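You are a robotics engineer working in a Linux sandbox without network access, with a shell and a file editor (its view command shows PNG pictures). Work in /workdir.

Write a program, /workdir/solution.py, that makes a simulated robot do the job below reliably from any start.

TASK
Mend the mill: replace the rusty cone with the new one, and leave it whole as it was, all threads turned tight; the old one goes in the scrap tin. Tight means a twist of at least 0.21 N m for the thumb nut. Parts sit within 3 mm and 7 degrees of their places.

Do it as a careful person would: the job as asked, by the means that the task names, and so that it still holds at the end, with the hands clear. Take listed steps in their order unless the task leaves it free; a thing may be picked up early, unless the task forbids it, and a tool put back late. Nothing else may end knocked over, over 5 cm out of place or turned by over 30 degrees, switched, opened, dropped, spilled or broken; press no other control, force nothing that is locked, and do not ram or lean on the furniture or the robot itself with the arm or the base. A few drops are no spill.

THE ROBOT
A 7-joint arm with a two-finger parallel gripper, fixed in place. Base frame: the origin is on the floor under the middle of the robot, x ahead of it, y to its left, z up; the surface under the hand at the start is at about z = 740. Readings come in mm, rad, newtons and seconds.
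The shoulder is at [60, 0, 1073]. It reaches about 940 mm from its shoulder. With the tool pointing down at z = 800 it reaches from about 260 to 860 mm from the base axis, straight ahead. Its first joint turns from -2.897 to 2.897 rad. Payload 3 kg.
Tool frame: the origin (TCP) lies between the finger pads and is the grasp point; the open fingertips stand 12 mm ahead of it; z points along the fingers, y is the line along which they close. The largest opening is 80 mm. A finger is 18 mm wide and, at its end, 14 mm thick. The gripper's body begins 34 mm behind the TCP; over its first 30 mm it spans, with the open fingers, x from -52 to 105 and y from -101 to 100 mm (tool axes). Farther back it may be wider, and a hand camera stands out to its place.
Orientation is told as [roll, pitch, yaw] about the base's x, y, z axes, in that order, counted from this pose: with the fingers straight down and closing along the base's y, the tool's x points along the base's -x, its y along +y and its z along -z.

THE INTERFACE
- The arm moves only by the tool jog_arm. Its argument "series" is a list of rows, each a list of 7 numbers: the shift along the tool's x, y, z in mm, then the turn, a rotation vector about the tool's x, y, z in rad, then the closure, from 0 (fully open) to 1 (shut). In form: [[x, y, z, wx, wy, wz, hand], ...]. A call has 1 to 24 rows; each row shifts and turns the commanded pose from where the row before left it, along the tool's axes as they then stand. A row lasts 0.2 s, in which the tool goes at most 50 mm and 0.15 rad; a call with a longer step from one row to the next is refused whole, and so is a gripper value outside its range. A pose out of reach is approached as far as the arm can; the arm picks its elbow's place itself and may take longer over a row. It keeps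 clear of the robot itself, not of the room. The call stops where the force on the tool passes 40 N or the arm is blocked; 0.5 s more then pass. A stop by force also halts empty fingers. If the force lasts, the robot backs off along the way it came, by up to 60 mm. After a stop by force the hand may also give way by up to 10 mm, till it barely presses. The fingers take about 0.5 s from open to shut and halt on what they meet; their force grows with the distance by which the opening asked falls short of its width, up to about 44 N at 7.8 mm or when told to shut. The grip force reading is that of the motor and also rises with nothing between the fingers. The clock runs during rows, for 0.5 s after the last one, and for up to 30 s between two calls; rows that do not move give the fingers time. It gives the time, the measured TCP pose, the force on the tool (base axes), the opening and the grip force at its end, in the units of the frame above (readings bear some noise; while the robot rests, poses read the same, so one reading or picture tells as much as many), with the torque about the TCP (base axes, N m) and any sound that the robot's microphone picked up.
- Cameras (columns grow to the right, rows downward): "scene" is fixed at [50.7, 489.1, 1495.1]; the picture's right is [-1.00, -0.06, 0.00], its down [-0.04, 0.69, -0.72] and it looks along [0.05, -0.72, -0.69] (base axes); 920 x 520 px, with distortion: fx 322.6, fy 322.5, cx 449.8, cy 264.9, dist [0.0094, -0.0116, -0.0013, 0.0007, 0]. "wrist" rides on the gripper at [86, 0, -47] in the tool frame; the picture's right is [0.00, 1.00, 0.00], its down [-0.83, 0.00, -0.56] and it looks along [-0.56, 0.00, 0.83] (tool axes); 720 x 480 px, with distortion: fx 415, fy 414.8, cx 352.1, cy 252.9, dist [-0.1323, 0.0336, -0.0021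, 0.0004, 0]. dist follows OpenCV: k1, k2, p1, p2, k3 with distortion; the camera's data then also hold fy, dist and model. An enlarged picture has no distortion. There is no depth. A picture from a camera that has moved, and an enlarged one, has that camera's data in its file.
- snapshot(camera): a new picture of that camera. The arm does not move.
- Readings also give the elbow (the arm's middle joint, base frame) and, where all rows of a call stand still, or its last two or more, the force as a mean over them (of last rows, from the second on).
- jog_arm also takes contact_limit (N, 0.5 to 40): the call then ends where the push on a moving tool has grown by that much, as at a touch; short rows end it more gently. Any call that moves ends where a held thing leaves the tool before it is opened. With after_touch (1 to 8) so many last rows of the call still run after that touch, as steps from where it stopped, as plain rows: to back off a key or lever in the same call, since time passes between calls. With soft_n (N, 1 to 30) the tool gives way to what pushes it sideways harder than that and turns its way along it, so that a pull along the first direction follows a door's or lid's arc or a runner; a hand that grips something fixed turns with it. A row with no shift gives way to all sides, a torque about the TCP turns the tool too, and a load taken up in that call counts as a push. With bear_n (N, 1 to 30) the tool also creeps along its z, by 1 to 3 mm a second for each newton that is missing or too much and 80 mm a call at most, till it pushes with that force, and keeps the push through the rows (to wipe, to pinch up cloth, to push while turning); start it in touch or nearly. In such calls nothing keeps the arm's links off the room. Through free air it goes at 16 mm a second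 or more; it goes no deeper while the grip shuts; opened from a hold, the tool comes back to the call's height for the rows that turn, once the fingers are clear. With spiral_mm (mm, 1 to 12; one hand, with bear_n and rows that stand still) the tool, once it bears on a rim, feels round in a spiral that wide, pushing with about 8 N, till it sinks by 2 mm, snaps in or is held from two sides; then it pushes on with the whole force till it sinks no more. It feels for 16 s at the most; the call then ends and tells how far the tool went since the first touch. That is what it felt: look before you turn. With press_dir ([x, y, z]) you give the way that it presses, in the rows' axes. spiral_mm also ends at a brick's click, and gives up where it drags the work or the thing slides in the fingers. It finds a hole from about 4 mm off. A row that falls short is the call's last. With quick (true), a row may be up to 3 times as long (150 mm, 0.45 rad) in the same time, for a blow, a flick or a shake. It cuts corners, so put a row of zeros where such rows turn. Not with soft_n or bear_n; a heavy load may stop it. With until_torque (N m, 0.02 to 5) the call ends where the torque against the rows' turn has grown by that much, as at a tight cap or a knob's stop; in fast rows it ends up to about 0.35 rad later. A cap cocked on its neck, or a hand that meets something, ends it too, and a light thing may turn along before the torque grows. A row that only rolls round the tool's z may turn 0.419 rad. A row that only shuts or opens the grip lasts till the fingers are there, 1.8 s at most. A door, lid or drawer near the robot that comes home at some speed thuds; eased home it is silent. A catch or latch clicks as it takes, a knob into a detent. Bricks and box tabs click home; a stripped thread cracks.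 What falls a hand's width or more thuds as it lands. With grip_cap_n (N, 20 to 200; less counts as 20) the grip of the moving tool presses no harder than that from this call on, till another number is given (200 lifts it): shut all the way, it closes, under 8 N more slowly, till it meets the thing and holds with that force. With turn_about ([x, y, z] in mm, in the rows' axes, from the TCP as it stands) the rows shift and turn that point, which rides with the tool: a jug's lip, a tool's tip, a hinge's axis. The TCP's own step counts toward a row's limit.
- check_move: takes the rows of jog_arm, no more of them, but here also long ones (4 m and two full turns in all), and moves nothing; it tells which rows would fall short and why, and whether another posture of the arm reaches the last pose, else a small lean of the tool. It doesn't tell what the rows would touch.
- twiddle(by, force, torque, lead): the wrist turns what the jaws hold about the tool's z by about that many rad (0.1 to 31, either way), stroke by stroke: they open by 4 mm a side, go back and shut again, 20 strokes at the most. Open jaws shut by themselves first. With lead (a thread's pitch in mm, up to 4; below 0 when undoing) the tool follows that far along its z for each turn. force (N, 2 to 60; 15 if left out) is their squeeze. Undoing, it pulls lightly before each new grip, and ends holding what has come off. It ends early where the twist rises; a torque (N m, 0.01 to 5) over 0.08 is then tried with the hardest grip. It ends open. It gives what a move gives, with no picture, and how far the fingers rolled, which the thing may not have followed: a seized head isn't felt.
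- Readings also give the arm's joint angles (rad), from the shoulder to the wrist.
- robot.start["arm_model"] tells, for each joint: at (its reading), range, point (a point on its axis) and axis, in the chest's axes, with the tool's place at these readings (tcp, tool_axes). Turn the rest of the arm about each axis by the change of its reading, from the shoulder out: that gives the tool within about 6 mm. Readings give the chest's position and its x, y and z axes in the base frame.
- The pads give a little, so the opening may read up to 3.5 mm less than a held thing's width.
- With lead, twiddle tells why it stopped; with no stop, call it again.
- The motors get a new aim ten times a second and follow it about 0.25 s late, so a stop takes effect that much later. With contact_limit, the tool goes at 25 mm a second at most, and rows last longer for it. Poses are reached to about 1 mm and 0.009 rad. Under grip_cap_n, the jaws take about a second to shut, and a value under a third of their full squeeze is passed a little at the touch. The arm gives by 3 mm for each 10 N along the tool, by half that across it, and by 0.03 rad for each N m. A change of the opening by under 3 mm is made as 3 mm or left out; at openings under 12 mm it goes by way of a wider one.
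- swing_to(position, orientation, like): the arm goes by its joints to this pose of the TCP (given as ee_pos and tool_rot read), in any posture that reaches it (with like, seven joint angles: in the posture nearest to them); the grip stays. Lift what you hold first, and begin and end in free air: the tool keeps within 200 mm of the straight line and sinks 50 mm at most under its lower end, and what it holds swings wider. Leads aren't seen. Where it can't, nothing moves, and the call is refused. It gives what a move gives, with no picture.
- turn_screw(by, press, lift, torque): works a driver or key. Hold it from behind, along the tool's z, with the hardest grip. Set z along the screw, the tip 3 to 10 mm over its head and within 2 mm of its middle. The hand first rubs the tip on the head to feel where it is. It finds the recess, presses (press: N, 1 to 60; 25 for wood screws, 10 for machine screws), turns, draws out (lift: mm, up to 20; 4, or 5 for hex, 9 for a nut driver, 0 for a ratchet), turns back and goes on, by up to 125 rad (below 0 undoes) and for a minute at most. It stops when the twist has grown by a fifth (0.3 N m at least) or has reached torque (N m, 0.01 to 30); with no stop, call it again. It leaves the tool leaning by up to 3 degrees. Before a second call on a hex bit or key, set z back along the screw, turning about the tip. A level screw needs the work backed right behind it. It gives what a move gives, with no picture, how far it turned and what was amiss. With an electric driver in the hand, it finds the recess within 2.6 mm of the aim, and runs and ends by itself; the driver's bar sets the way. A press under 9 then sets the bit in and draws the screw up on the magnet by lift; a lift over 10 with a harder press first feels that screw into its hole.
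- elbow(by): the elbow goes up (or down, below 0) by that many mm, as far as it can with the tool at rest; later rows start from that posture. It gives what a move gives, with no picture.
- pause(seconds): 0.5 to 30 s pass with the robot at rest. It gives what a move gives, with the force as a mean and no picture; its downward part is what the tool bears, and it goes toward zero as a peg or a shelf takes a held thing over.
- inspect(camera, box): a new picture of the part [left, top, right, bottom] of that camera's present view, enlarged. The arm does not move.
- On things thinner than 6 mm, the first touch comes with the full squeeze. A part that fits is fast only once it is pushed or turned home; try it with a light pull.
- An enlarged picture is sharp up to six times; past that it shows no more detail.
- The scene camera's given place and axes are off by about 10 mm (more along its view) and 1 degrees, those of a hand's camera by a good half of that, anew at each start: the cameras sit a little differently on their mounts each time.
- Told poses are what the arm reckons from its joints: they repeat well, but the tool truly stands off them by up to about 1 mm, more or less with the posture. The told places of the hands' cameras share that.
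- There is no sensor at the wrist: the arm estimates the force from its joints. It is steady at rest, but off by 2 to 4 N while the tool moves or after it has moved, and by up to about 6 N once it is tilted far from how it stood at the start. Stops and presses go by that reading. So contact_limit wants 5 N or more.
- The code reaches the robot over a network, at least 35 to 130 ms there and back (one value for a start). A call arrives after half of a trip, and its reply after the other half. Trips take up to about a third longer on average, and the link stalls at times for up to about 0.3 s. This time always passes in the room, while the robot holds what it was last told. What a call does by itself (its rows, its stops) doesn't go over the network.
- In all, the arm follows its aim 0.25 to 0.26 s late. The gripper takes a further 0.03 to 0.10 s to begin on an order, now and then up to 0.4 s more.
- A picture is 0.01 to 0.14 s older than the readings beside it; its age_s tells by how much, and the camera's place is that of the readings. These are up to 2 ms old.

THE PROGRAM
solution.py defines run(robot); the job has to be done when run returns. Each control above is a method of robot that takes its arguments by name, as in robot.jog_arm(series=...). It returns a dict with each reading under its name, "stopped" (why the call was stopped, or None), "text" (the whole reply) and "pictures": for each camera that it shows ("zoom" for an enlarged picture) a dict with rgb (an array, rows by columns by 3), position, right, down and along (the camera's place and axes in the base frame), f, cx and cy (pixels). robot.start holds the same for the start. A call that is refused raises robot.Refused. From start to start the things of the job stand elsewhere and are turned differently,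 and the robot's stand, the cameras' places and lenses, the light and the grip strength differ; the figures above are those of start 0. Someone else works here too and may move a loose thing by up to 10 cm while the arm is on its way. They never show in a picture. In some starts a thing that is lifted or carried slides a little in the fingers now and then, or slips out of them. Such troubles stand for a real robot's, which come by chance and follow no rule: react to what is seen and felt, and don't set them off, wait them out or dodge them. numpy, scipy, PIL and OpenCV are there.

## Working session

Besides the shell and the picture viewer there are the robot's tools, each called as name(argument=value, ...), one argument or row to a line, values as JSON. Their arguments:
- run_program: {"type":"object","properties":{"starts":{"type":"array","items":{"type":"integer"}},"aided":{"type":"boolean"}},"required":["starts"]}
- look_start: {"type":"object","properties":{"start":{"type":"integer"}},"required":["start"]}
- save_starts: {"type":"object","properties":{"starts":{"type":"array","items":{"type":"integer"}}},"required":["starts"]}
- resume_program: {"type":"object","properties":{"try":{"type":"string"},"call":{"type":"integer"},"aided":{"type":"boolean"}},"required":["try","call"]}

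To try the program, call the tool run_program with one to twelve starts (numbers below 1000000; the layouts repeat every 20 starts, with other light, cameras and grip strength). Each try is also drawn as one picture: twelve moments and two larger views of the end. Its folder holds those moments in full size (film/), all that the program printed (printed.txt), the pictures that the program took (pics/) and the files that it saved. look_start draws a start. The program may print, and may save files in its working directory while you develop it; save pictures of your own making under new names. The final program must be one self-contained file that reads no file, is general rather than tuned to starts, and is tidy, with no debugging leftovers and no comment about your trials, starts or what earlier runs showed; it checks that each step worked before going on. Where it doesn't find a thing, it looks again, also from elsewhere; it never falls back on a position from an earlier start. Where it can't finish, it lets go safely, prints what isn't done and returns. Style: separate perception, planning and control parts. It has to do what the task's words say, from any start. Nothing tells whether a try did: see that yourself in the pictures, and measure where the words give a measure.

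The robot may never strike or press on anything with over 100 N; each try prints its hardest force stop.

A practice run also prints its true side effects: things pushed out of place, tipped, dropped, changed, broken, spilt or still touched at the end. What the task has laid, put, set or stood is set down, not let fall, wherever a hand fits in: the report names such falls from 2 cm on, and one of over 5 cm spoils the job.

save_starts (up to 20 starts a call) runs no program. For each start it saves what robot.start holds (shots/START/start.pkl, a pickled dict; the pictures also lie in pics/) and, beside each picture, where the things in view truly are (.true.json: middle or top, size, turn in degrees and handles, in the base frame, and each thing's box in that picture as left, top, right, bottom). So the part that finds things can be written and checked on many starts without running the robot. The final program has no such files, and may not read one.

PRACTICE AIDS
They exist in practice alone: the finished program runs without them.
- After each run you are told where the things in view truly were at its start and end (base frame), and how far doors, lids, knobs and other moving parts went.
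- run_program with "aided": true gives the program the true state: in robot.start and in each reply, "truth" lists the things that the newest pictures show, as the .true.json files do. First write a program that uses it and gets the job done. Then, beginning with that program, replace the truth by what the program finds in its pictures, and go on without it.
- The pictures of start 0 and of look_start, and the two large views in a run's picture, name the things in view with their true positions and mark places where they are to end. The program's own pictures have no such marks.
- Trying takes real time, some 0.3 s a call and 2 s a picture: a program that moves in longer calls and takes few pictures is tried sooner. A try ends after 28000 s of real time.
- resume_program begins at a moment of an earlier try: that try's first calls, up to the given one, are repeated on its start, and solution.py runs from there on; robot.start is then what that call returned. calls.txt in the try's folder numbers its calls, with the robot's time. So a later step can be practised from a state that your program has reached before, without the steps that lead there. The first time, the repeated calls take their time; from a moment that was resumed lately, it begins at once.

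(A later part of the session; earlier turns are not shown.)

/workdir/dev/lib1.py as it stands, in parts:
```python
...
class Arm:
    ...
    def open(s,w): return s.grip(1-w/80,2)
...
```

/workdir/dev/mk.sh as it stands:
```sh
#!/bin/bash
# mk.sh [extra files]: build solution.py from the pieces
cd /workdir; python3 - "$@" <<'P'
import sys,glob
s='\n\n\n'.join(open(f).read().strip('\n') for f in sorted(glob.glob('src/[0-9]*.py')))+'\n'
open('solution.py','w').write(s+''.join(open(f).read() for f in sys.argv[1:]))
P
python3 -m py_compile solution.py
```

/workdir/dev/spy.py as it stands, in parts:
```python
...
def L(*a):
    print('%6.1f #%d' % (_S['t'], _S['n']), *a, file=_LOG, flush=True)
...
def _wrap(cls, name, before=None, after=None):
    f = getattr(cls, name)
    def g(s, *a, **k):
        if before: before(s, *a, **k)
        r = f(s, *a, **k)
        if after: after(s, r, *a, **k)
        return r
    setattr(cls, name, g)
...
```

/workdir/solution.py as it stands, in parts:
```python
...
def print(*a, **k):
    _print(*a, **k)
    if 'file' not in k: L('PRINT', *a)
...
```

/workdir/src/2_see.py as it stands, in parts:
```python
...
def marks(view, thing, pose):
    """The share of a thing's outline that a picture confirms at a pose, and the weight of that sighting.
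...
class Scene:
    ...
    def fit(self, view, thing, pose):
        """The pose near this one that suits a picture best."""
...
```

```bash
cd /workdir && for s in 14 3 8 11; do echo "--- $s"; grep -v '     \. ' runs/047_start$s/log.txt | grep -E 'SLID|shows|PRINT|lower (feed|thumb|lid|hopper|housing|crank)|== find|check_move|work_in' | awk '/SLID/{f=1} f' | cut -c1-170; done
```

```text
--- 14
 678.6 #303 SLID housing 6 (14.0,)
 709.8 #322   lower housing 7.8
 709.8 #322 == work_in [659.   74.3 840.7  -1.3   0.7   0. ]
 732.0 #334 SLID feed worm 19 (0.0,)
 756.0 #351   lower feed worm 86.5
 756.0 #351 == work_in [659.8  74.3 859.2  -1.    0.7  -0. ]
 780.5 #358   shows feed worm False 0.13 pic 43
 780.5 #358 == find feed worm
 896.1 #426 PRINT Mishap: the arm was stopped in row 7: the held thing left the tool; the commanded pose is now the measured one.
 901.1 #429 == find feed worm
 933.4 #449 PRINT Mishap: the arm has no way there.
 941.0 #451 PRINT Mishap: the arm has no way there.
 967.3 #459   lower feed worm 0.2
 971.3 #461 == find feed worm
 996.3 #478 SLID feed worm 19 (14.0,)
1023.1 #495   lower feed worm 18.4
1023.1 #495 == work_in [659.4  74.4 860.    2.4   0.7  -0. ]
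1030.7 #498 PRINT Mishap: the feed worm does not go down the shaft.
1045.7 #505   lower feed worm 17.4
1045.7 #505 PRINT Mishap: the feed worm touches down too early.
1058.7 #511   lower feed worm 17.3
1062.0 #513 == find feed worm
1109.5 #546   lower feed worm 92.7
1109.5 #546 == work_in [659.6  74.  859.8   2.4   0.7   0. ]
1129.3 #553   shows feed worm True 0.47 pic 78
1132.8 #556 SLID hopper 12 (14.0,)
1159.7 #573   lower hopper 11.8
1159.7 #573 == work_in [659.2  74.  872.3   2.1   0.7  -0. ]
1188.9 #584 SLID lid 8 (14.0,)
1218.2 #603   lower lid 8.3
1218.2 #603 == work_in [659.3  73.8 894.2   1.6  -0.    0. ]
1241.1 #616 SLID crank 6 (14.0,)
1268.1 #634   lower crank 6.0
1277.7 #642 SLID thumb nut 10 (14.0,)
1297.5 #657 == work_in [659.5  74.3 929.7  -1.3   0.    0. ]
1304.8 #660 PRINT Mishap: the thumb nut does not go down the shaft.
1321.4 #667   lower thumb nut 10.3
1324.4 #669 == find thumb nut
1615.4 #743 == find crank
1631.9 #755 PRINT The mill is mended and the rusty cone is in the scrap tin.
--- 3
 663.8 #271 SLID housing 6 (14.0,)
 694.2 #288   lower housing 6.0
 706.4 #297 SLID feed worm 19 (0.0,)
 724.5 #311 PRINT Mishap: the arm fell short of its aim.
 738.3 #320   lower feed worm 16.1
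 738.3 #320 PRINT Mishap: the feed worm touches down too early.
 748.3 #326   lower feed worm 16.2
 752.0 #328 == find feed worm
 777.3 #344 SLID feed worm 19 (14.0,)
 806.5 #362   lower feed worm 18.7
 806.5 #362 == work_in [660.4 125.3 859.6  -1.3   0.7   0. ]
 813.8 #365 PRINT Mishap: the feed worm does not go down the shaft.
 829.8 #373   lower feed worm 18.6
 829.8 #373 PRINT Mishap: the feed worm touches down too early.
 839.3 #379   lower feed worm 18.8
 843.0 #381 == find feed worm
 894.5 #413   lower feed worm 0.0
 902.2 #418   shows feed worm True 0.55 pic 50
 906.1 #421 SLID hopper 12 (14.0,)
 934.2 #438   lower hopper 12.0
 934.2 #438 == work_in [660.6 126.2 873.1   1.6   0.7  -0. ]
 963.3 #449 SLID lid 8 (14.0,)
 991.2 #467   lower lid 8.2
 991.2 #467 == work_in [660.3 126.3 894.4   1.8  -0.   -0. ]
1017.6 #479 SLID crank 6 (14.0,)
1044.8 #497   lower crank 6.0
1055.1 #505 SLID thumb nut 10 (14.0,)
1076.3 #520 == work_in [660.4 126.1 929.7  -1.3  -0.    0. ]
1084.3 #523 PRINT Mishap: the thumb nut does not go down the shaft.
1100.5 #531   lower thumb nut 10.4
1103.9 #533 == find thumb nut
1390.7 #607 == find crank
1406.9 #619 PRINT The mill is mended and the rusty cone is in the scrap tin.
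--- 8
 627.5 #269 SLID housing 6 (14.0,)
 657.9 #288   lower housing 7.1
 657.9 #288 == work_in [660.7 224.8 840.5  -1.6   0.7   0. ]
 688.1 #299 SLID feed worm 19 (0.0,)
 712.4 #316   lower feed worm 85.1
 712.4 #316 == work_in [660.3 224.8 860.4  -1.    0.7  -0. ]
 737.9 #323   shows feed worm False 0.15 pic 38
 737.9 #323 == find feed worm
 852.3 #390 PRINT Mishap: the arm was stopped in row 3: the force on the tool changed by as much as was asked; the commanded pose now lies on the row's line, as far along
 856.6 #392 == find feed worm
 903.6 #410 PRINT Mishap: the arm was stopped in row 7: the force on the tool changed by as much as was asked; the commanded pose now lies on the row's line, as far along
 907.5 #412 == find feed worm
 956.0 #436   lower feed worm -0.6
 959.6 #438 == find feed worm
1006.5 #469   lower feed worm -1.0
1010.5 #471 == find feed worm
1034.9 #487 SLID feed worm 19 (14.0,)
1062.2 #505   lower feed worm 18.7
1062.2 #505 == work_in [660.1 225.2 859.9   2.4   0.7  -0. ]
1069.5 #508 PRINT Mishap: the feed worm does not go down the shaft.
1084.0 #515   lower feed worm 17.4
1084.0 #515 PRINT Mishap: the feed worm touches down too early.
1096.9 #522   lower feed worm 17.1
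1100.3 #524 == find feed worm
1155.5 #558   lower feed worm -0.6
1162.8 #563   shows feed worm True 0.58 pic 82
1166.4 #566 SLID hopper 12 (14.0,)
1193.2 #583   lower hopper 11.8
1193.2 #583 == work_in [660.5 224.7 873.1   2.4   0.7   0. ]
1222.0 #594 SLID lid 8 (14.0,)
1249.7 #613   lower lid 7.8
1249.7 #613 == work_in [659.6 225.4 894.6   2.1   0.   -0. ]
1273.5 #626 SLID crank 6 (14.0,)
1301.7 #645   lower crank 5.9
1311.4 #653 SLID thumb nut 10 (14.0,)
1331.5 #668 == work_in [659.9 225.2 930.   -1.   -0.    0. ]
1338.7 #671 PRINT Mishap: the thumb nut does not go down the shaft.
1352.3 #678   lower thumb nut 9.6
1355.5 #680 == find thumb nut
1678.0 #754 == find crank
1699.2 #767 PRINT The mill is mended and the rusty cone is in the scrap tin.
--- 11
 661.5 #277 SLID housing 6 (14.0,)
 697.0 #298   lower housing 6.1
 709.2 #306 SLID feed worm 19 (0.0,)
 734.9 #322   lower feed worm 18.9
 734.9 #322 == work_in [659.3 225.2 860.   -0.8   0.7  -0. ]
 743.3 #325 PRINT Mishap: the feed worm does not go down the shaft.
 753.4 #329 PRINT Mishap: the arm was stopped in row 2: the held thing left the tool; the commanded pose is now the measured one.
 758.4 #332 == find feed worm
 800.3 #360 SLID hopper 12 (14.0,)
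 826.3 #377   lower hopper 11.9
 826.3 #377 == work_in [658.6 225.5 873.3   2.4   0.7   0. ]
 855.0 #388 SLID lid 8 (14.0,)
 881.7 #406   lower lid 8.0
 881.7 #406 == work_in [659.6 225.1 894.8   2.4  -0.    0. ]
 901.0 #417 SLID crank 6 (14.0,)
 927.5 #435   lower crank 6.1
 936.7 #443 SLID thumb nut 10 (14.0,)
 956.7 #458 == work_in [659.7 224.8 929.4  -1.    0.   -0. ]
 963.7 #461 PRINT Mishap: the thumb nut does not go down the shaft.
 977.3 #468   lower thumb nut 10.2
 980.5 #470 == find thumb nut
1264.2 #544 == find crank
1279.7 #556 PRINT The mill is mended and the rusty cone is in the scrap tin.
```

```bash
cd /workdir && awk '{n=substr($2,2)+0} (n>=444 && n<=460) || (n>=536 && n<=553)' runs/047_start14/log.txt | cut -c1-230 | sed 's/  */ /g'
```

```text
 926.2 #445 . jog_arm 6 [732.6, -87.1, 785.9] [-0.002, -0.347, 1.956] F [0.0, -0.2, 2.3] w 38.0 g 0.0 q3 0.0 elb 1209
 928.0 #446 . jog_arm 6 {'contact_limit': 9.0} [732.2, -87.8, 763.0] [-0.002, -0.347, 1.956] F [0.3, -0.9, 2.4] w 38.0 g 0.0 q3 0.0 elb 1195
 929.3 #447 . jog_arm 4 {'contact_limit': 9.0} [732.2, -86.6, 755.8] [-0.002, -0.347, 1.956] F [0.3, -0.4, 2.4] w 38.0 g 0.1 q3 0.0 elb 1191
 931.6 #448 . jog_arm 2 {'grip_cap_n': 30.0} [732.6, -86.8, 755.3] [0.005, -0.351, 1.955] F [-0.6, -0.7, 2.3] w 19.0 g 24.9 q3 0.0 elb 1189
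 933.4 #449 . jog_arm 6 {'contact_limit': 14.0} [732.2, -86.8, 780.8] [0.005, -0.351, 1.955] F [-0.6, 0.6, 1.9] w 19.0 g 24.8 q3 0.0 elb 1205
 933.4 #449 == set_down on the table
 933.4 #449 PRINT Mishap: the arm has no way there.
 933.4 #449 == free_hand
 939.1 #450 . pause 0 {'seconds': 1.5} [732.2, -86.7, 780.6] [0.005, -0.351, 1.955] F [-0.7, 0.5, 1.9] w 19.0 g 24.7 q3 0.0 elb 1205
 941.0 #451 . jog_arm 6 {'contact_limit': 14.0} [732.4, -87.4, 805.8] [0.005, -0.351, 1.955] F [-0.5, -0.2, 2.6] w 19.0 g 24.6 q3 0.0 elb 1219
 941.0 #451 == set_down on the table
 941.0 #451 PRINT Mishap: the arm has no way there.
 941.0 #451 == free_hand
 947.7 #452 . pause 0 {'seconds': 1.5} [732.4, -87.3, 805.7] [0.005, -0.351, 1.955] F [-0.4, -0.3, 2.6] w 19.0 g 24.5 q3 0.0 elb 1219
 949.5 #453 . jog_arm 6 {'contact_limit': 14.0} [732.6, -87.1, 830.8] [0.005, -0.351, 1.955] F [-0.8, -1.1, 1.9] w 19.0 g 24.6 q3 0.0 elb 1232
 949.5 #453 == set_down on the table
 958.5 #455 . jog_arm 7 [623.2, -153.0, 816.7] [-0.005, 0.333, 1.953] F [-0.5, -0.2, 0.9] w 19.0 g 24.8 q3 -0.5 elb 1305
 960.5 #456 . jog_arm 7 [498.7, -122.1, 801.1] [-0.009, 1.01, 1.951] F [-0.8, -2.1, 2.5] w 19.0 g 24.8 q3 -1.1 elb 1144
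 963.4 #457 . elbow 0 {'by': 191.43521552686684} [498.4, -121.6, 801.1] [-0.007, 1.009, 1.952] F [-2.0, -2.6, 3.2] w 19.0 g 24.4 q3 -0.7 elb 1322
 964.9 #458 . jog_arm 5 {'contact_limit': 8.0} [498.3, -121.2, 785.0] [-0.006, 1.007, 1.953] F [-0.6, -2.5, 3.7] w 19.0 g 24.9 q3 -0.6 elb 1309
 967.3 #459 . jog_arm 13 {'contact_limit': 6.0} [498.2, -121.7, 777.1] [-0.006, 1.008, 1.953] F [-0.4, -2.8, 3.4] w 19.0 g 25.1 stopped in row 9: the force on the tool changed by as much as was asked; the commanded pose now l
 967.3 #459 lower feed worm 0.2
 968.4 #460 . jog_arm 2 {'grip_cap_n': 200.0} [498.2, -121.7, 777.1] [-0.006, 1.008, 1.953] F [-0.4, -2.9, 2.8] w 33.0 g 0.1 q3 -0.6 elb 1303
1095.9 #537 . jog_arm 5 [497.2, -44.2, 925.2] [0.005, 0.729, 1.316] F [0.1, -2.3, 2.9] w 19.2 g 24.3 q3 -0.9 elb 1378
1098.5 #538 . jog_arm 10 [613.9, 153.6, 1001.7] [0.0, 0.733, 2.091] F [-0.2, -1.3, 2.0] w 19.2 g 25.3 q3 -0.8 elb 1368
1098.5 #539 confirm mill True pic 77 [659.5 74.1 739.9] sup 0.79 89.9 
1101.0 #541 . jog_arm 5 [658.9, 74.5, 993.9] [0.009, 0.735, 2.358] F [-0.3, -1.4, 2.2] w 19.2 g 24.7 q3 -0.8 elb 1368
1102.2 #542 . jog_arm 3 {'contact_limit': 9.0} [659.2, 74.6, 983.6] [0.009, 0.735, 2.358] F [-0.1, -0.9, 1.9] w 19.2 g 24.6 q3 -0.8 elb 1365
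1103.5 #543 . jog_arm 4 {'contact_limit': 9.0} [658.3, 75.6, 977.2] [0.007, 0.735, 2.365] F [0.1, -1.7, 1.5] w 19.2 g 24.8 q3 -0.8 elb 1363
1106.9 #544 . jog_arm 14 {'contact_limit': 6.0} [657.6, 75.4, 961.2] [0.009, 0.735, 2.365] F [-0.2, -1.2, 2.6] w 19.2 g 25.0 q3 -0.8 elb 1358
1108.1 #545 . jog_arm 19 {'contact_limit': 8.0} [657.9, 75.4, 954.7] [0.009, 0.735, 2.365] F [0.2, -1.1, 2.9] w 19.2 g 24.4 stopped in row 4: the force on the tool changed by as much as was asked; the commanded pose now lies 
1109.5 #546 . jog_arm 24 {'contact_limit': 6.0} [657.8, 75.4, 954.7] [0.007, 0.735, 2.365] F [0.6, -0.6, 2.9] w 19.2 g 24.7 stopped in row 4: the force on the tool changed by as much as was asked; the commanded pose now lies 
1109.5 #546 lower feed worm 92.7
1109.5 #546 == work_in [659.6 74. 859.8 2.4 0.7 0. ]
1118.6 #547 . jog_arm 3 {'bear_n': 8, 'press_dir': [-0.6705871556379038, -0.005192772865928841, 0.741812578623084], 'spiral_mm': 5} [658.8, 75.5, 874.8] [0.012, 0.736, 2.36] F [0.4, -0.2, 1.7] w 19.2 g 24.3 q3 -0.8 elb 131
1122.0 #548 . jog_arm 13 {'contact_limit': 6.0} [658.6, 75.7, 861.9] [0.012, 0.736, 2.36] F [0.1, -1.2, 2.4] w 19.2 g 24.6 stopped in row 13: the force on the tool changed by as much as was asked; the commanded pose now lies 
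1123.2 #549 . jog_arm 2 {'grip_cap_n': 200.0} [658.6, 75.7, 861.9] [0.012, 0.736, 2.36] F [0.2, -1.4, 1.9] w 33.1 g 0.0 q3 -0.8 elb 1307
1127.6 #550 . jog_arm 19 {'contact_limit': 14.0} [659.2, 75.7, 949.1] [0.012, 0.735, 2.36] F [-0.5, -0.8, 1.6] w 33.1 g 0.1 q3 -0.8 elb 1353
1129.3 #552 . jog_arm 4 [601.7, 133.7, 975.2] [-0.002, 0.733, 2.351] F [0.3, -0.2, 2.6] w 33.1 g 0.1 q3 -0.7 elb 1378
1129.3 #553 confirm mill True pic 78 [659.2 74.1 739.9] sup 0.73 89.8 
1129.3 #553 shows feed worm True 0.47 pic 78
1129.3 #553 == bring hopper seated
1129.3 #553 == take hopper seated False
```

```bash
cd /workdir && awk '{n=substr($2,2)+0} (n>=384 && n<=412)' runs/047_start8/log.txt | cut -c1-230 | sed 's/  */ /g' | grep -v 'jog_arm.* w 7[0-9]' | head -50; echo; awk '{n=substr($2,2)+0} (n>=325 && n<=350)' runs/047_start11/log.txt | grep -v '     \. ' | cut -c1-230 | sed 's/  */ /g'
```

```text
 845.5 #384 . jog_arm 5 [740.3, 94.0, 868.5] [-0.002, 0.067, 2.254] F [0.0, -0.5, 0.2] w 32.6 g 0.0 q3 0.1 elb 1275
 845.5 #385 confirm feed worm True pic 56 [758.9 71.1 750.1] sup 0.49 on the table err [-0.2 -0.3 0.1] tilt 90/90 yaw 39.0/-142
 845.5 #385 taking cost feed worm False 7.6
 845.5 #385 grasp feed worm any [737.8 97.8 751.2] [128.4 4. 0. ] 38
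 847.3 #386 . jog_arm 2 {'grip_cap_n': 200.0} [740.3, 93.9, 868.3] [-0.002, 0.067, 2.255] F [-0.1, -0.4, 0.3] w 37.6 g 0.0 q3 0.1 elb 1275
 848.9 #388 . jog_arm 4 [737.4, 98.1, 790.3] [0.0, 0.065, 2.246] F [-0.4, -2.3, 0.1] w 37.6 g 0.0 q3 0.1 elb 1237
 851.1 #389 . jog_arm 8 {'contact_limit': 9.0} [736.6, 97.9, 760.3] [-0.004, 0.066, 2.246] F [-0.7, 0.8, 2.0] w 37.6 g 0.0 q3 0.1 elb 1220
 852.3 #390 . jog_arm 4 {'contact_limit': 9.0} [737.9, 98.3, 759.1] [-0.004, 0.068, 2.241] F [-0.4, -0.1, -1.1] w 37.6 g 0.1 stopped in row 3: the force on the tool changed by as much as was asked; the commanded pose now lies
 852.3 #390 PRINT Mishap: the arm was stopped in row 3: the force on the tool changed by as much as was asked; the commanded pose now lies on the row's line, as far along as the tool got.
 852.3 #390 == free_hand
 854.4 #391 . pause 0 {'seconds': 1.5} [737.8, 98.4, 759.0] [-0.002, 0.066, 2.241] F [-0.5, 0.0, -1.1] w 37.6 g 0.2 q3 0.1 elb 1218
 856.6 #392 . jog_arm 8 {'contact_limit': 14.0} [737.2, 97.6, 791.9] [-0.002, 0.066, 2.241] F [-0.4, -0.6, -2.3] w 37.6 g 0.0 q3 0.1 elb 1238
 856.6 #392 == take feed worm seated True
 856.6 #392 == find feed worm
 862.7 #394 . jog_arm 24 [751.4, 28.1, 859.0] [-0.007, 0.615, -0.805] F [0.5, 1.2, -1.1] w 37.6 g 0.1 q3 -0.2 elb 1153
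 864.4 #395 . jog_arm 6 [752.5, 12.3, 873.1] [0.002, 0.726, -1.433] F [0.3, 1.4, -0.6] w 37.6 g 0.1 q3 -0.2 elb 1226
 867.6 #398 . jog_arm 10 [723.3, 104.5, 895.1] [-0.007, -0.002, -0.565] F [0.5, 0.3, -0.3] w 37.6 g 0.1 q3 -0.4 elb 1288
 871.7 #401 . jog_arm 15 [732.2, 73.4, 895.4] [-0.003, 0.005, 1.131] F [-1.4, 0.1, 0.3] w 37.6 g 0.1 q3 -0.1 elb 1290
 875.7 #404 . jog_arm 14 [761.9, 83.7, 894.5] [0.004, 0.003, 2.731] F [-0.2, 0.6, -0.2] w 37.6 g 0.0 q3 0.2 elb 1265
 875.7 #405 recognise feed worm True pics 57 4 spot [741.8 92.7 750.1] true [742.0, 93.0, 750.0] 90 39.0 sup [46. 54. 45. 43.] w 171 [741.4 93. 750.1] err [-0.6 -0. 0.1] tilt 90/90 yaw 39.0/39
 875.7 #405 taking cost feed worm False 10.6
 875.7 #405 grasp feed worm any [745.5 87.9 751.2] [-51.5 -4. 0. ] 38
 894.3 #406 . jog_arm 2 {'grip_cap_n': 200.0} [761.9, 83.9, 894.7] [0.004, 0.003, 2.731] F [-0.3, 0.6, 0.0] w 37.6 g 0.1 q3 0.2 elb 1265
 900.0 #408 . jog_arm 24 [747.0, 86.7, 808.2] [-0.005, -0.061, -0.386] F [-1.2, -0.1, -1.1] w 37.6 g 0.0 q3 -0.4 elb 1235
 901.6 #409 . jog_arm 5 [745.0, 87.7, 793.3] [-0.005, -0.075, -0.902] F [0.3, -0.5, -0.3] w 37.6 g 0.1 q3 -0.5 elb 1220
 903.6 #410 . jog_arm 8 {'contact_limit': 9.0} [745.7, 88.2, 771.6] [-0.002, -0.077, -0.897] F [0.4, 1.0, 0.6] w 37.6 g 0.1 stopped in row 7: the force on the tool changed by as much as was asked; the commanded pose now lies 
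 903.6 #410 PRINT Mishap: the arm was stopped in row 7: the force on the tool changed by as much as was asked; the commanded pose now lies on the row's line, as far along as the tool got.
 903.6 #410 == free_hand
 905.6 #411 . pause 0 {'seconds': 1.5} [745.0, 86.8, 771.6] [-0.002, -0.077, -0.897] F [0.0, 0.9, 1.1] w 37.6 g 0.1 q3 -0.5 elb 1207
 907.5 #412 . jog_arm 6 {'contact_limit': 14.0} [745.0, 87.5, 797.3] [-0.002, -0.077, -0.897] F [-0.8, -0.1, -1.2] w 37.6 g 0.0 q3 -0.5 elb 1223
 907.5 #412 == take feed worm seated True
 907.5 #412 == find feed worm

 743.3 #325 PRINT Mishap: the feed worm does not go down the shaft.
 743.3 #325 == free_hand
 750.1 #327 == set_down on the table
 753.4 #329 PRINT Mishap: the arm was stopped in row 2: the held thing left the tool; the commanded pose is now the measured one.
 753.4 #329 == free_hand
 758.4 #332 == take feed worm seated True
 758.4 #332 == find feed worm
 770.9 #344 recognise feed worm False pics 38 4 spot [662.5 202.3 797.6] true [659.0, 225.0, 845.0] 0 140.0
```

```bash
cd /workdir && cat > dev/show.py <<'E'

_wrap(Scene, 'shows', after=lambda s, r, v, p: L('  shows', p.name, r, '%.2f' % marks(v, p, s.fit(v, p, s.poses[p]))[0], 'pic', _S['pic']))
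E
dev/mk.sh dev/spy.py dev/show.py && cat runs/046_start117/printed.txt
```

```text
The mill is mended and the rusty cone is in the scrap tin.
```

run_program(
  starts=[114,117],
  aided=true,
)

```text
start 114: the program ran to its end; ended at 1341 s after 589 calls; force stops 0; side effects: none; picture: runs/048_start114/film.png
truly, at the start (base frame, mm): cone middle [780.0, -23.0, 752.0], turned 140.0 degrees; mill housing middle [660.0, 75.0, 814.0], turned -90.0 degrees; seed hopper middle [660.0, 75.0, 852.0], turned -90.0 degrees; hopper lid middle [660.0, 75.0, 886.0], turned -90.0 degrees; mill crank middle [660.0, 44.0, 915.0], turned -90.0 degrees; thumb nut middle [660.0, 75.0, 919.0], turned -90.0 degrees; scrap tin top [726.0, 257.0, 744.0], turned -114.0 degrees; swivel cover middle [425.0, 235.0, 752.0], turned -92.0 degrees
truly, at the end (base frame, mm): mill housing middle [660.0, 76.0, 814.0], turned -90.0 degrees; seed hopper middle [661.0, 76.0, 852.0], turned -90.0 degrees; hopper lid middle [660.0, 76.0, 886.0], turned -91.0 degrees; mill crank middle [660.0, 44.0, 915.0], turned -91.0 degrees; thumb nut middle [660.0, 75.0, 919.0], turned -115.0 degrees; rusty cone middle [727.0, 256.0, 756.0], turned -105.0 degrees; scrap tin top [726.0, 257.0, 744.0], turned -114.0 degrees; poppy mill middle [655.0, 75.0, 832.0], turned -90.0 degrees; red slider middle [605.0, -65.0, 753.0], turned -100.0 degrees; mill leaflet middle [939.0, -61.0, 873.0], turned -92.0 degrees; scrap tin middle [726.0, 257.0, 751.0], turned -114.0 degrees; swivel cover middle [425.0, 235.0, 752.0], turned -92.0 degrees
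Mishap: the fingers missed the thumb nut.
Mishap: the arm was stopped in row 4: the held thing left the tool; the commanded pose is now the measured one.
Mishap: the arm was stopped in row 6: the held thing left the tool; the commanded pose is now the measured one.
The mill is mended and the rusty cone is in the scrap tin.

start 117: the program ran to its end; ended at 1355 s after 534 calls; force stops 0; side effects: none; picture: runs/048_start117/film.png
truly, at the start (base frame, mm): cone middle [770.0, 57.0, 752.0], turned 43.0 degrees; mill housing middle [660.0, 175.0, 814.0], turned -90.0 degrees; seed hopper middle [660.0, 175.0, 852.0], turned -90.0 degrees; hopper lid middle [660.0, 175.0, 886.0], turned -90.0 degrees; mill crank middle [660.0, 144.0, 915.0], turned -90.0 degrees; thumb nut middle [660.0, 175.0, 919.0], turned -90.0 degrees; scrap tin top [632.0, 452.0, 744.0], turned -120.0 degrees
truly, at the end (base frame, mm): mill housing middle [660.0, 176.0, 814.0], turned -87.0 degrees; seed hopper middle [661.0, 176.0, 852.0], turned -15.0 degrees; hopper lid middle [661.0, 176.0, 886.0], turned -89.0 degrees; mill crank middle [661.0, 145.0, 915.0], turned -90.0 degrees; thumb nut middle [660.0, 175.0, 919.0], turned 21.0 degrees; rusty cone middle [633.0, 454.0, 756.0], turned -106.0 degrees; scrap tin top [632.0, 452.0, 744.0], turned -120.0 degrees; poppy mill middle [655.0, 175.0, 832.0], turned -90.0 degrees; mill leaflet middle [933.0, 187.0, 873.0], turned -89.0 degrees; red slider middle [605.0, 35.0, 753.0], turned -100.0 degrees; scrap tin middle [632.0, 452.0, 751.0], turned -120.0 degrees; swivel cover middle [425.0, 335.0, 752.0], turned -92.0 degrees
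Mishap: the fingers missed the hopper.
The mill is mended and the rusty cone is in the scrap tin.
```

```bash
cd /workdir && for s in 114 117; do echo "--- $s"; grep -v '     \. ' runs/048_start$s/log.txt | grep -E 'shows|PRINT|lower |== find|check_move|work_in' | cut -c1-150; echo "stops:"; grep '     \. ' runs/048_start$s/log.txt | grep -E 'stopped|blocked' | grep -vE 'as much as was asked|torque asked' | cut -c1-260 | sed 's/  */ /g'; done
```

```text
--- 114
 272.2 #49   lower thumb nut 0.4
 311.6 #71   lower crank -0.5
 348.7 #93   lower lid 0.0
 382.7 #114   lower hopper -0.2
 419.6 #136   lower feed worm -1.2
 456.2 #158   lower housing -0.1
 492.2 #179   lower grinding ring -0.1
 540.7 #205   lower rusty cone 1.5
 575.8 #228   lower new cone -0.0
 579.2 #230 == find new cone
 646.2 #266   lower new cone 2.2
 690.0 #292   lower grinding ring 0.1
 734.4 #319   lower housing 0.0
 775.5 #345   lower feed worm -0.3
 783.0 #350   shows feed worm True 0.51 pic 43
 818.3 #372   lower hopper 0.0
 856.5 #398   lower lid 0.2
 895.6 #424   lower crank -0.2
 914.5 #438 PRINT Mishap: the fingers missed the thumb nut.
 920.1 #441 == find thumb nut
 970.9 #478 PRINT Mishap: the arm was stopped in row 4: the held thing left the tool; the commanded pose is now the measured one.
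 976.1 #481 == find thumb nut
1007.9 #501 PRINT Mishap: the arm was stopped in row 6: the held thing left the tool; the commanded pose is now the measured one.
1013.0 #504 == find thumb nut
1323.4 #577 == find crank
1340.7 #589 PRINT The mill is mended and the rusty cone is in the scrap tin.
stops:
 970.9 #478 . jog_arm 8 [546.4, 187.4, 866.5] [-0.002, 0.0, 2.878] F [0.0, -0.5, -0.7] w 23.7 g 0.1 stopped in row 4: the held thing left the tool; the commanded pose is now the measured one q3 0.4 elb 1355
1007.9 #501 . jog_arm 6 {'contact_limit': 14.0} [546.7, 186.8, 778.6] [-0.004, 0.001, 2.873] F [1.0, -0.3, 0.0] w 16.6 g 0.1 stopped in row 6: the held thing left the tool; the commanded pose is now the measured one q3 0.3 elb 1312
--- 117
 304.5 #56   lower thumb nut -0.7
 339.9 #77   lower crank -0.5
 373.4 #97   lower lid 0.1
 408.1 #119   lower hopper 0.1
 445.1 #141   lower feed worm 0.2
 484.1 #163   lower housing -0.3
 522.2 #185   lower grinding ring 0.4
 573.4 #212   lower rusty cone 1.5
 613.1 #237 == work_in [661.  175.6 931.6  -0.5   0.7  -0. ]
 633.2 #242   lower new cone 2.9
 676.9 #268   lower grinding ring 0.3
 723.0 #296   lower housing 2.5
 766.6 #323   lower feed worm 0.0
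 774.1 #328   shows feed worm True 0.47 pic 38
 787.4 #337 PRINT Mishap: the fingers missed the hopper.
 793.1 #340 == find hopper
 856.2 #367 == find lid
 954.0 #399   lower hopper -0.3
 991.3 #425   lower lid 0.1
1037.4 #453   lower crank 0.4
1071.0 #476 == work_in [661.7 176.2 930.    0.5  -0.    0. ]
1334.9 #521 == find crank
1354.8 #534 PRINT The mill is mended and the rusty cone is in the scrap tin.
stops:
1076.0 #477 . jog_arm 3 {'bear_n': 8, 'press_dir': [-0.0019999986666668114, -1.0842021724855044e-19, 0.9999980000006666], 'spiral_mm': 5} [661.0, 175.6, 932.3] [0.0, -0.007, 0.531] F [0.6, -1.2, -0.7] w 29.4 g 26.0 stopped in row 3: it sank and bears agai
```

```bash
cd /workdir && grep -B12 -A8 'missed the hopper' runs/048_start117/log.txt | cut -c1-220 | sed 's/  */ /g'; echo ....; grep -B8 -A3 'missed the thumb nut' runs/048_start114/log.txt | cut -c1-260 | sed 's/  */ /g'
```

```text
 774.1 #328 confirm mill True pic 38 [660.6 175.5 739.8] sup 0.73 90.0 
 774.1 #328 shows feed worm True 0.47 pic 38
 774.1 #328 == bring hopper seated
 774.1 #328 == take hopper seated False
 777.5 #330 . jog_arm 9 [521.2, 22.6, 862.5] [-0.004, 0.728, -1.313] F [0.6, -1.3, 0.5] w 33.4 g 0.0 q3 -0.0 elb 1351
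 777.5 #331 confirm hopper True pic 39 [501.6 94.6 739.8] sup 0.71 on the table err [ 0.6 0.6 -0.2] tilt 0/0 yaw -105.0/75
 777.5 #331 grasp hopper mill [501.6 94.6 788.8] [-74.9 42. 0. ] 77
 779.2 #332 . jog_arm 2 {'grip_cap_n': 200.0} [521.3, 22.5, 862.5] [-0.005, 0.728, -1.313] F [0.6, -1.3, 0.6] w 77.3 g 0.2 q3 -0.0 elb 1351
 780.9 #334 . jog_arm 4 [501.9, 92.2, 824.3] [-0.005, 0.728, -1.313] F [0.7, -2.1, 0.7] w 77.3 g 0.1 q3 0.0 elb 1343
 782.8 #335 . jog_arm 6 {'contact_limit': 9.0} [501.7, 92.7, 799.6] [-0.005, 0.728, -1.313] F [-0.1, -3.0, 0.6] w 77.3 g 0.1 q3 0.0 elb 1330
 784.2 #336 . jog_arm 4 {'contact_limit': 9.0} [502.4, 92.7, 790.9] [-0.005, 0.737, -1.311] F [0.8, -1.2, 0.2] w 77.3 g 0.1 q3 0.1 elb 1325
 787.4 #337 . jog_arm 2 {'grip_cap_n': 30.0} [502.4, 92.7, 791.0] [-0.005, 0.737, -1.311] F [0.8, -1.3, 0.1] w 0.0 g 20.8 q3 0.1 elb 1325
 787.4 #337 PRINT Mishap: the fingers missed the hopper.
 787.4 #337 == free_hand
 789.6 #338 . pause 0 {'seconds': 1.5} [502.4, 92.7, 791.0] [-0.005, 0.737, -1.311] F [0.7, -1.2, 0.1] w 0.0 g 20.4 q3 0.1 elb 1325
 790.8 #339 . jog_arm 2 {'grip_cap_n': 200.0} [502.4, 92.7, 791.0] [-0.005, 0.737, -1.311] F [0.7, -1.2, 0.0] w 14.1 g 0.1 q3 0.1 elb 1325
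 793.1 #340 . jog_arm 8 {'contact_limit': 14.0} [502.2, 92.3, 823.1] [-0.005, 0.736, -1.313] F [0.9, -0.9, -1.1] w 14.1 g 0.0 q3 0.0 elb 1342
 793.1 #340 == take hopper seated True
 793.1 #340 == find hopper
 795.2 #342 . jog_arm 5 [539.4, 22.5, 891.1] [0.0, 0.731, -1.089] F [-0.5, 0.1, 0.0] w 14.1 g 0.0 q3 -0.0 elb 1346
 798.2 #345 . jog_arm 9 [481.7, 105.8, 913.1] [0.003, -0.003, -0.489] F [0.9, -2.1, 1.1] w 14.1 g 0.0 q3 0.1 elb 1393
....
 906.2 #431 . jog_arm 12 [572.3, 277.1, 866.3] [0.003, 0.0, -0.438] F [-1.8, -1.4, 0.2] w 37.3 g 0.0 q3 -0.0 elb 1332
 906.2 #432 confirm thumb nut True pic 53 [579. 274.8 739.6] sup 0.81 on the table err [ 0. 0.8 -0.4] tilt 0/0 yaw -43.0/50
 906.2 #432 grasp thumb nut mill [579. 274.8 751.1] [-25.1 0. 0. ] 48
 907.6 #433 . jog_arm 2 {'grip_cap_n': 200.0} [572.2, 277.3, 866.2] [0.005, 0.0, -0.438] F [-1.8, -1.5, 0.2] w 48.4 g 0.0 q3 -0.0 elb 1332
 909.4 #435 . jog_arm 4 [579.9, 274.7, 780.0] [0.003, 0.0, -0.44] F [-0.7, -0.6, 1.1] w 48.4 g 0.0 q3 -0.0 elb 1287
 911.0 #436 . jog_arm 5 {'contact_limit': 9.0} [580.0, 274.4, 760.6] [0.003, 0.0, -0.44] F [0.7, -0.2, -0.3] w 48.4 g 0.0 q3 -0.0 elb 1276
 912.4 #437 . jog_arm 4 {'contact_limit': 9.0} [579.0, 275.2, 754.1] [0.003, 0.0, -0.438] F [0.4, -0.7, 0.5] w 48.4 g 0.0 q3 -0.0 elb 1272
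 914.5 #438 . jog_arm 2 {'grip_cap_n': 30.0} [578.6, 275.1, 753.9] [-0.004, -0.002, -0.438] F [-1.5, -1.0, 0.8] w 0.0 g 34.0 q3 -0.0 elb 1272
 914.5 #438 PRINT Mishap: the fingers missed the thumb nut.
 914.5 #438 == free_hand
 916.8 #439 . pause 0 {'seconds': 1.5} [578.6, 275.1, 753.9] [-0.004, -0.002, -0.438] F [-1.5, -1.1, 0.8] w 0.0 g 34.2 q3 -0.0 elb 1272
 918.0 #440 . jog_arm 2 {'grip_cap_n': 200.0} [578.6, 275.1, 753.9] [-0.004, -0.002, -0.438] F [-1.5, -1.0, 0.8] w 14.0 g 0.0 q3 -0.0 elb 1272
```

```bash
cd /workdir && dev/mk.sh && rm -rf dev/src_049 && cp -r src dev/src_049 && python3 - <<'E'
import ast,re,collections
s=open('solution.py').read(); t=ast.parse(s)
print('lines',s.count('\n'),'longest',max(map(len,s.split('\n'))))
words=collections.Counter(re.findall(r'[A-Za-z_]\w*',s))
defs=[n.name for n in ast.walk(t) if isinstance(n,(ast.FunctionDef,ast.ClassDef))]+[x.id for n in t.body if isinstance(n,ast.Assign) for tg in n.targets for x in ast.walk(tg) if isinstance(x,ast.Name)]
print('unused',[d for d in defs if words[d]<2 and d!='run' and not d.startswith('__')])
print('suspect',re.findall(r'truth|open\(|pickle|dev wrapper|imread|imwrite|_LOG|start \d+',s))
print('prints',[l.strip() for l in s.split('\n') if 'print(' in l])
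E
diff -r dev/src_046 src; md5sum solution.py
```

```text
lines 2056 longest 120
unused []
suspect []
prints ['print(f"Mishap: {mishap}.")', 'print("The mill is mended and the rusty cone is in the scrap tin.")', 'print(f"Stopped: {trouble}. Not done: {\'; \'.join(job.undone())}.")']
diff -r dev/src_046/2_see.py src/2_see.py
571a572,575
>     def shows(self, view, part):
>         """Whether a picture shows a part about where it is thought to be."""
>         return evidence(view, part, self.fit(view, part, self.poses[part])) > 0
> 
diff -r dev/src_046/4_job.py src/4_job.py
8a9
> SLIP = 14.0                    # the room left under a carried part, which may have slid down in the fingers
145,146c146,147
<     def points(self):
<         """Points on the hand and on what it holds, in the tool's frame."""
---
>     def points(self, slip=SLIP):
>         """Points on the hand and on what it holds, also as if that had slid, in the tool's frame."""
148c149
<         return np.vstack([hand, self.load.body]) if self.load else hand
---
>         return np.vstack([hand, self.load.body, self.load.body - slip * self.arm.tool[2, :3]]) if self.load else hand
195c196
<         stance = self.planner.vantage(target, distance, self.arm.aim, self.points(), wish)
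---
>         stance = self.planner.vantage(target, distance, self.arm.aim, self.points(slip=0), wish)
321c322
<         """Take a close look at a part, and at the mill or the tin if that holds it.
---
>         """Take a close look at a part, and at the mill or the tin if that holds it; returns the picture.
335a337
>         return view
504c506,509
<         self.inspect(part)
---
>         view = self.inspect(part)
>         if part is WORM and not self.scene.shows(view, part):      # it is slim enough to go down beside the shaft
>             self.home.discard(part)
>             self.find(part)
bdc64156c5210dbcbe6d3b4d7a84a62a  solution.py
```

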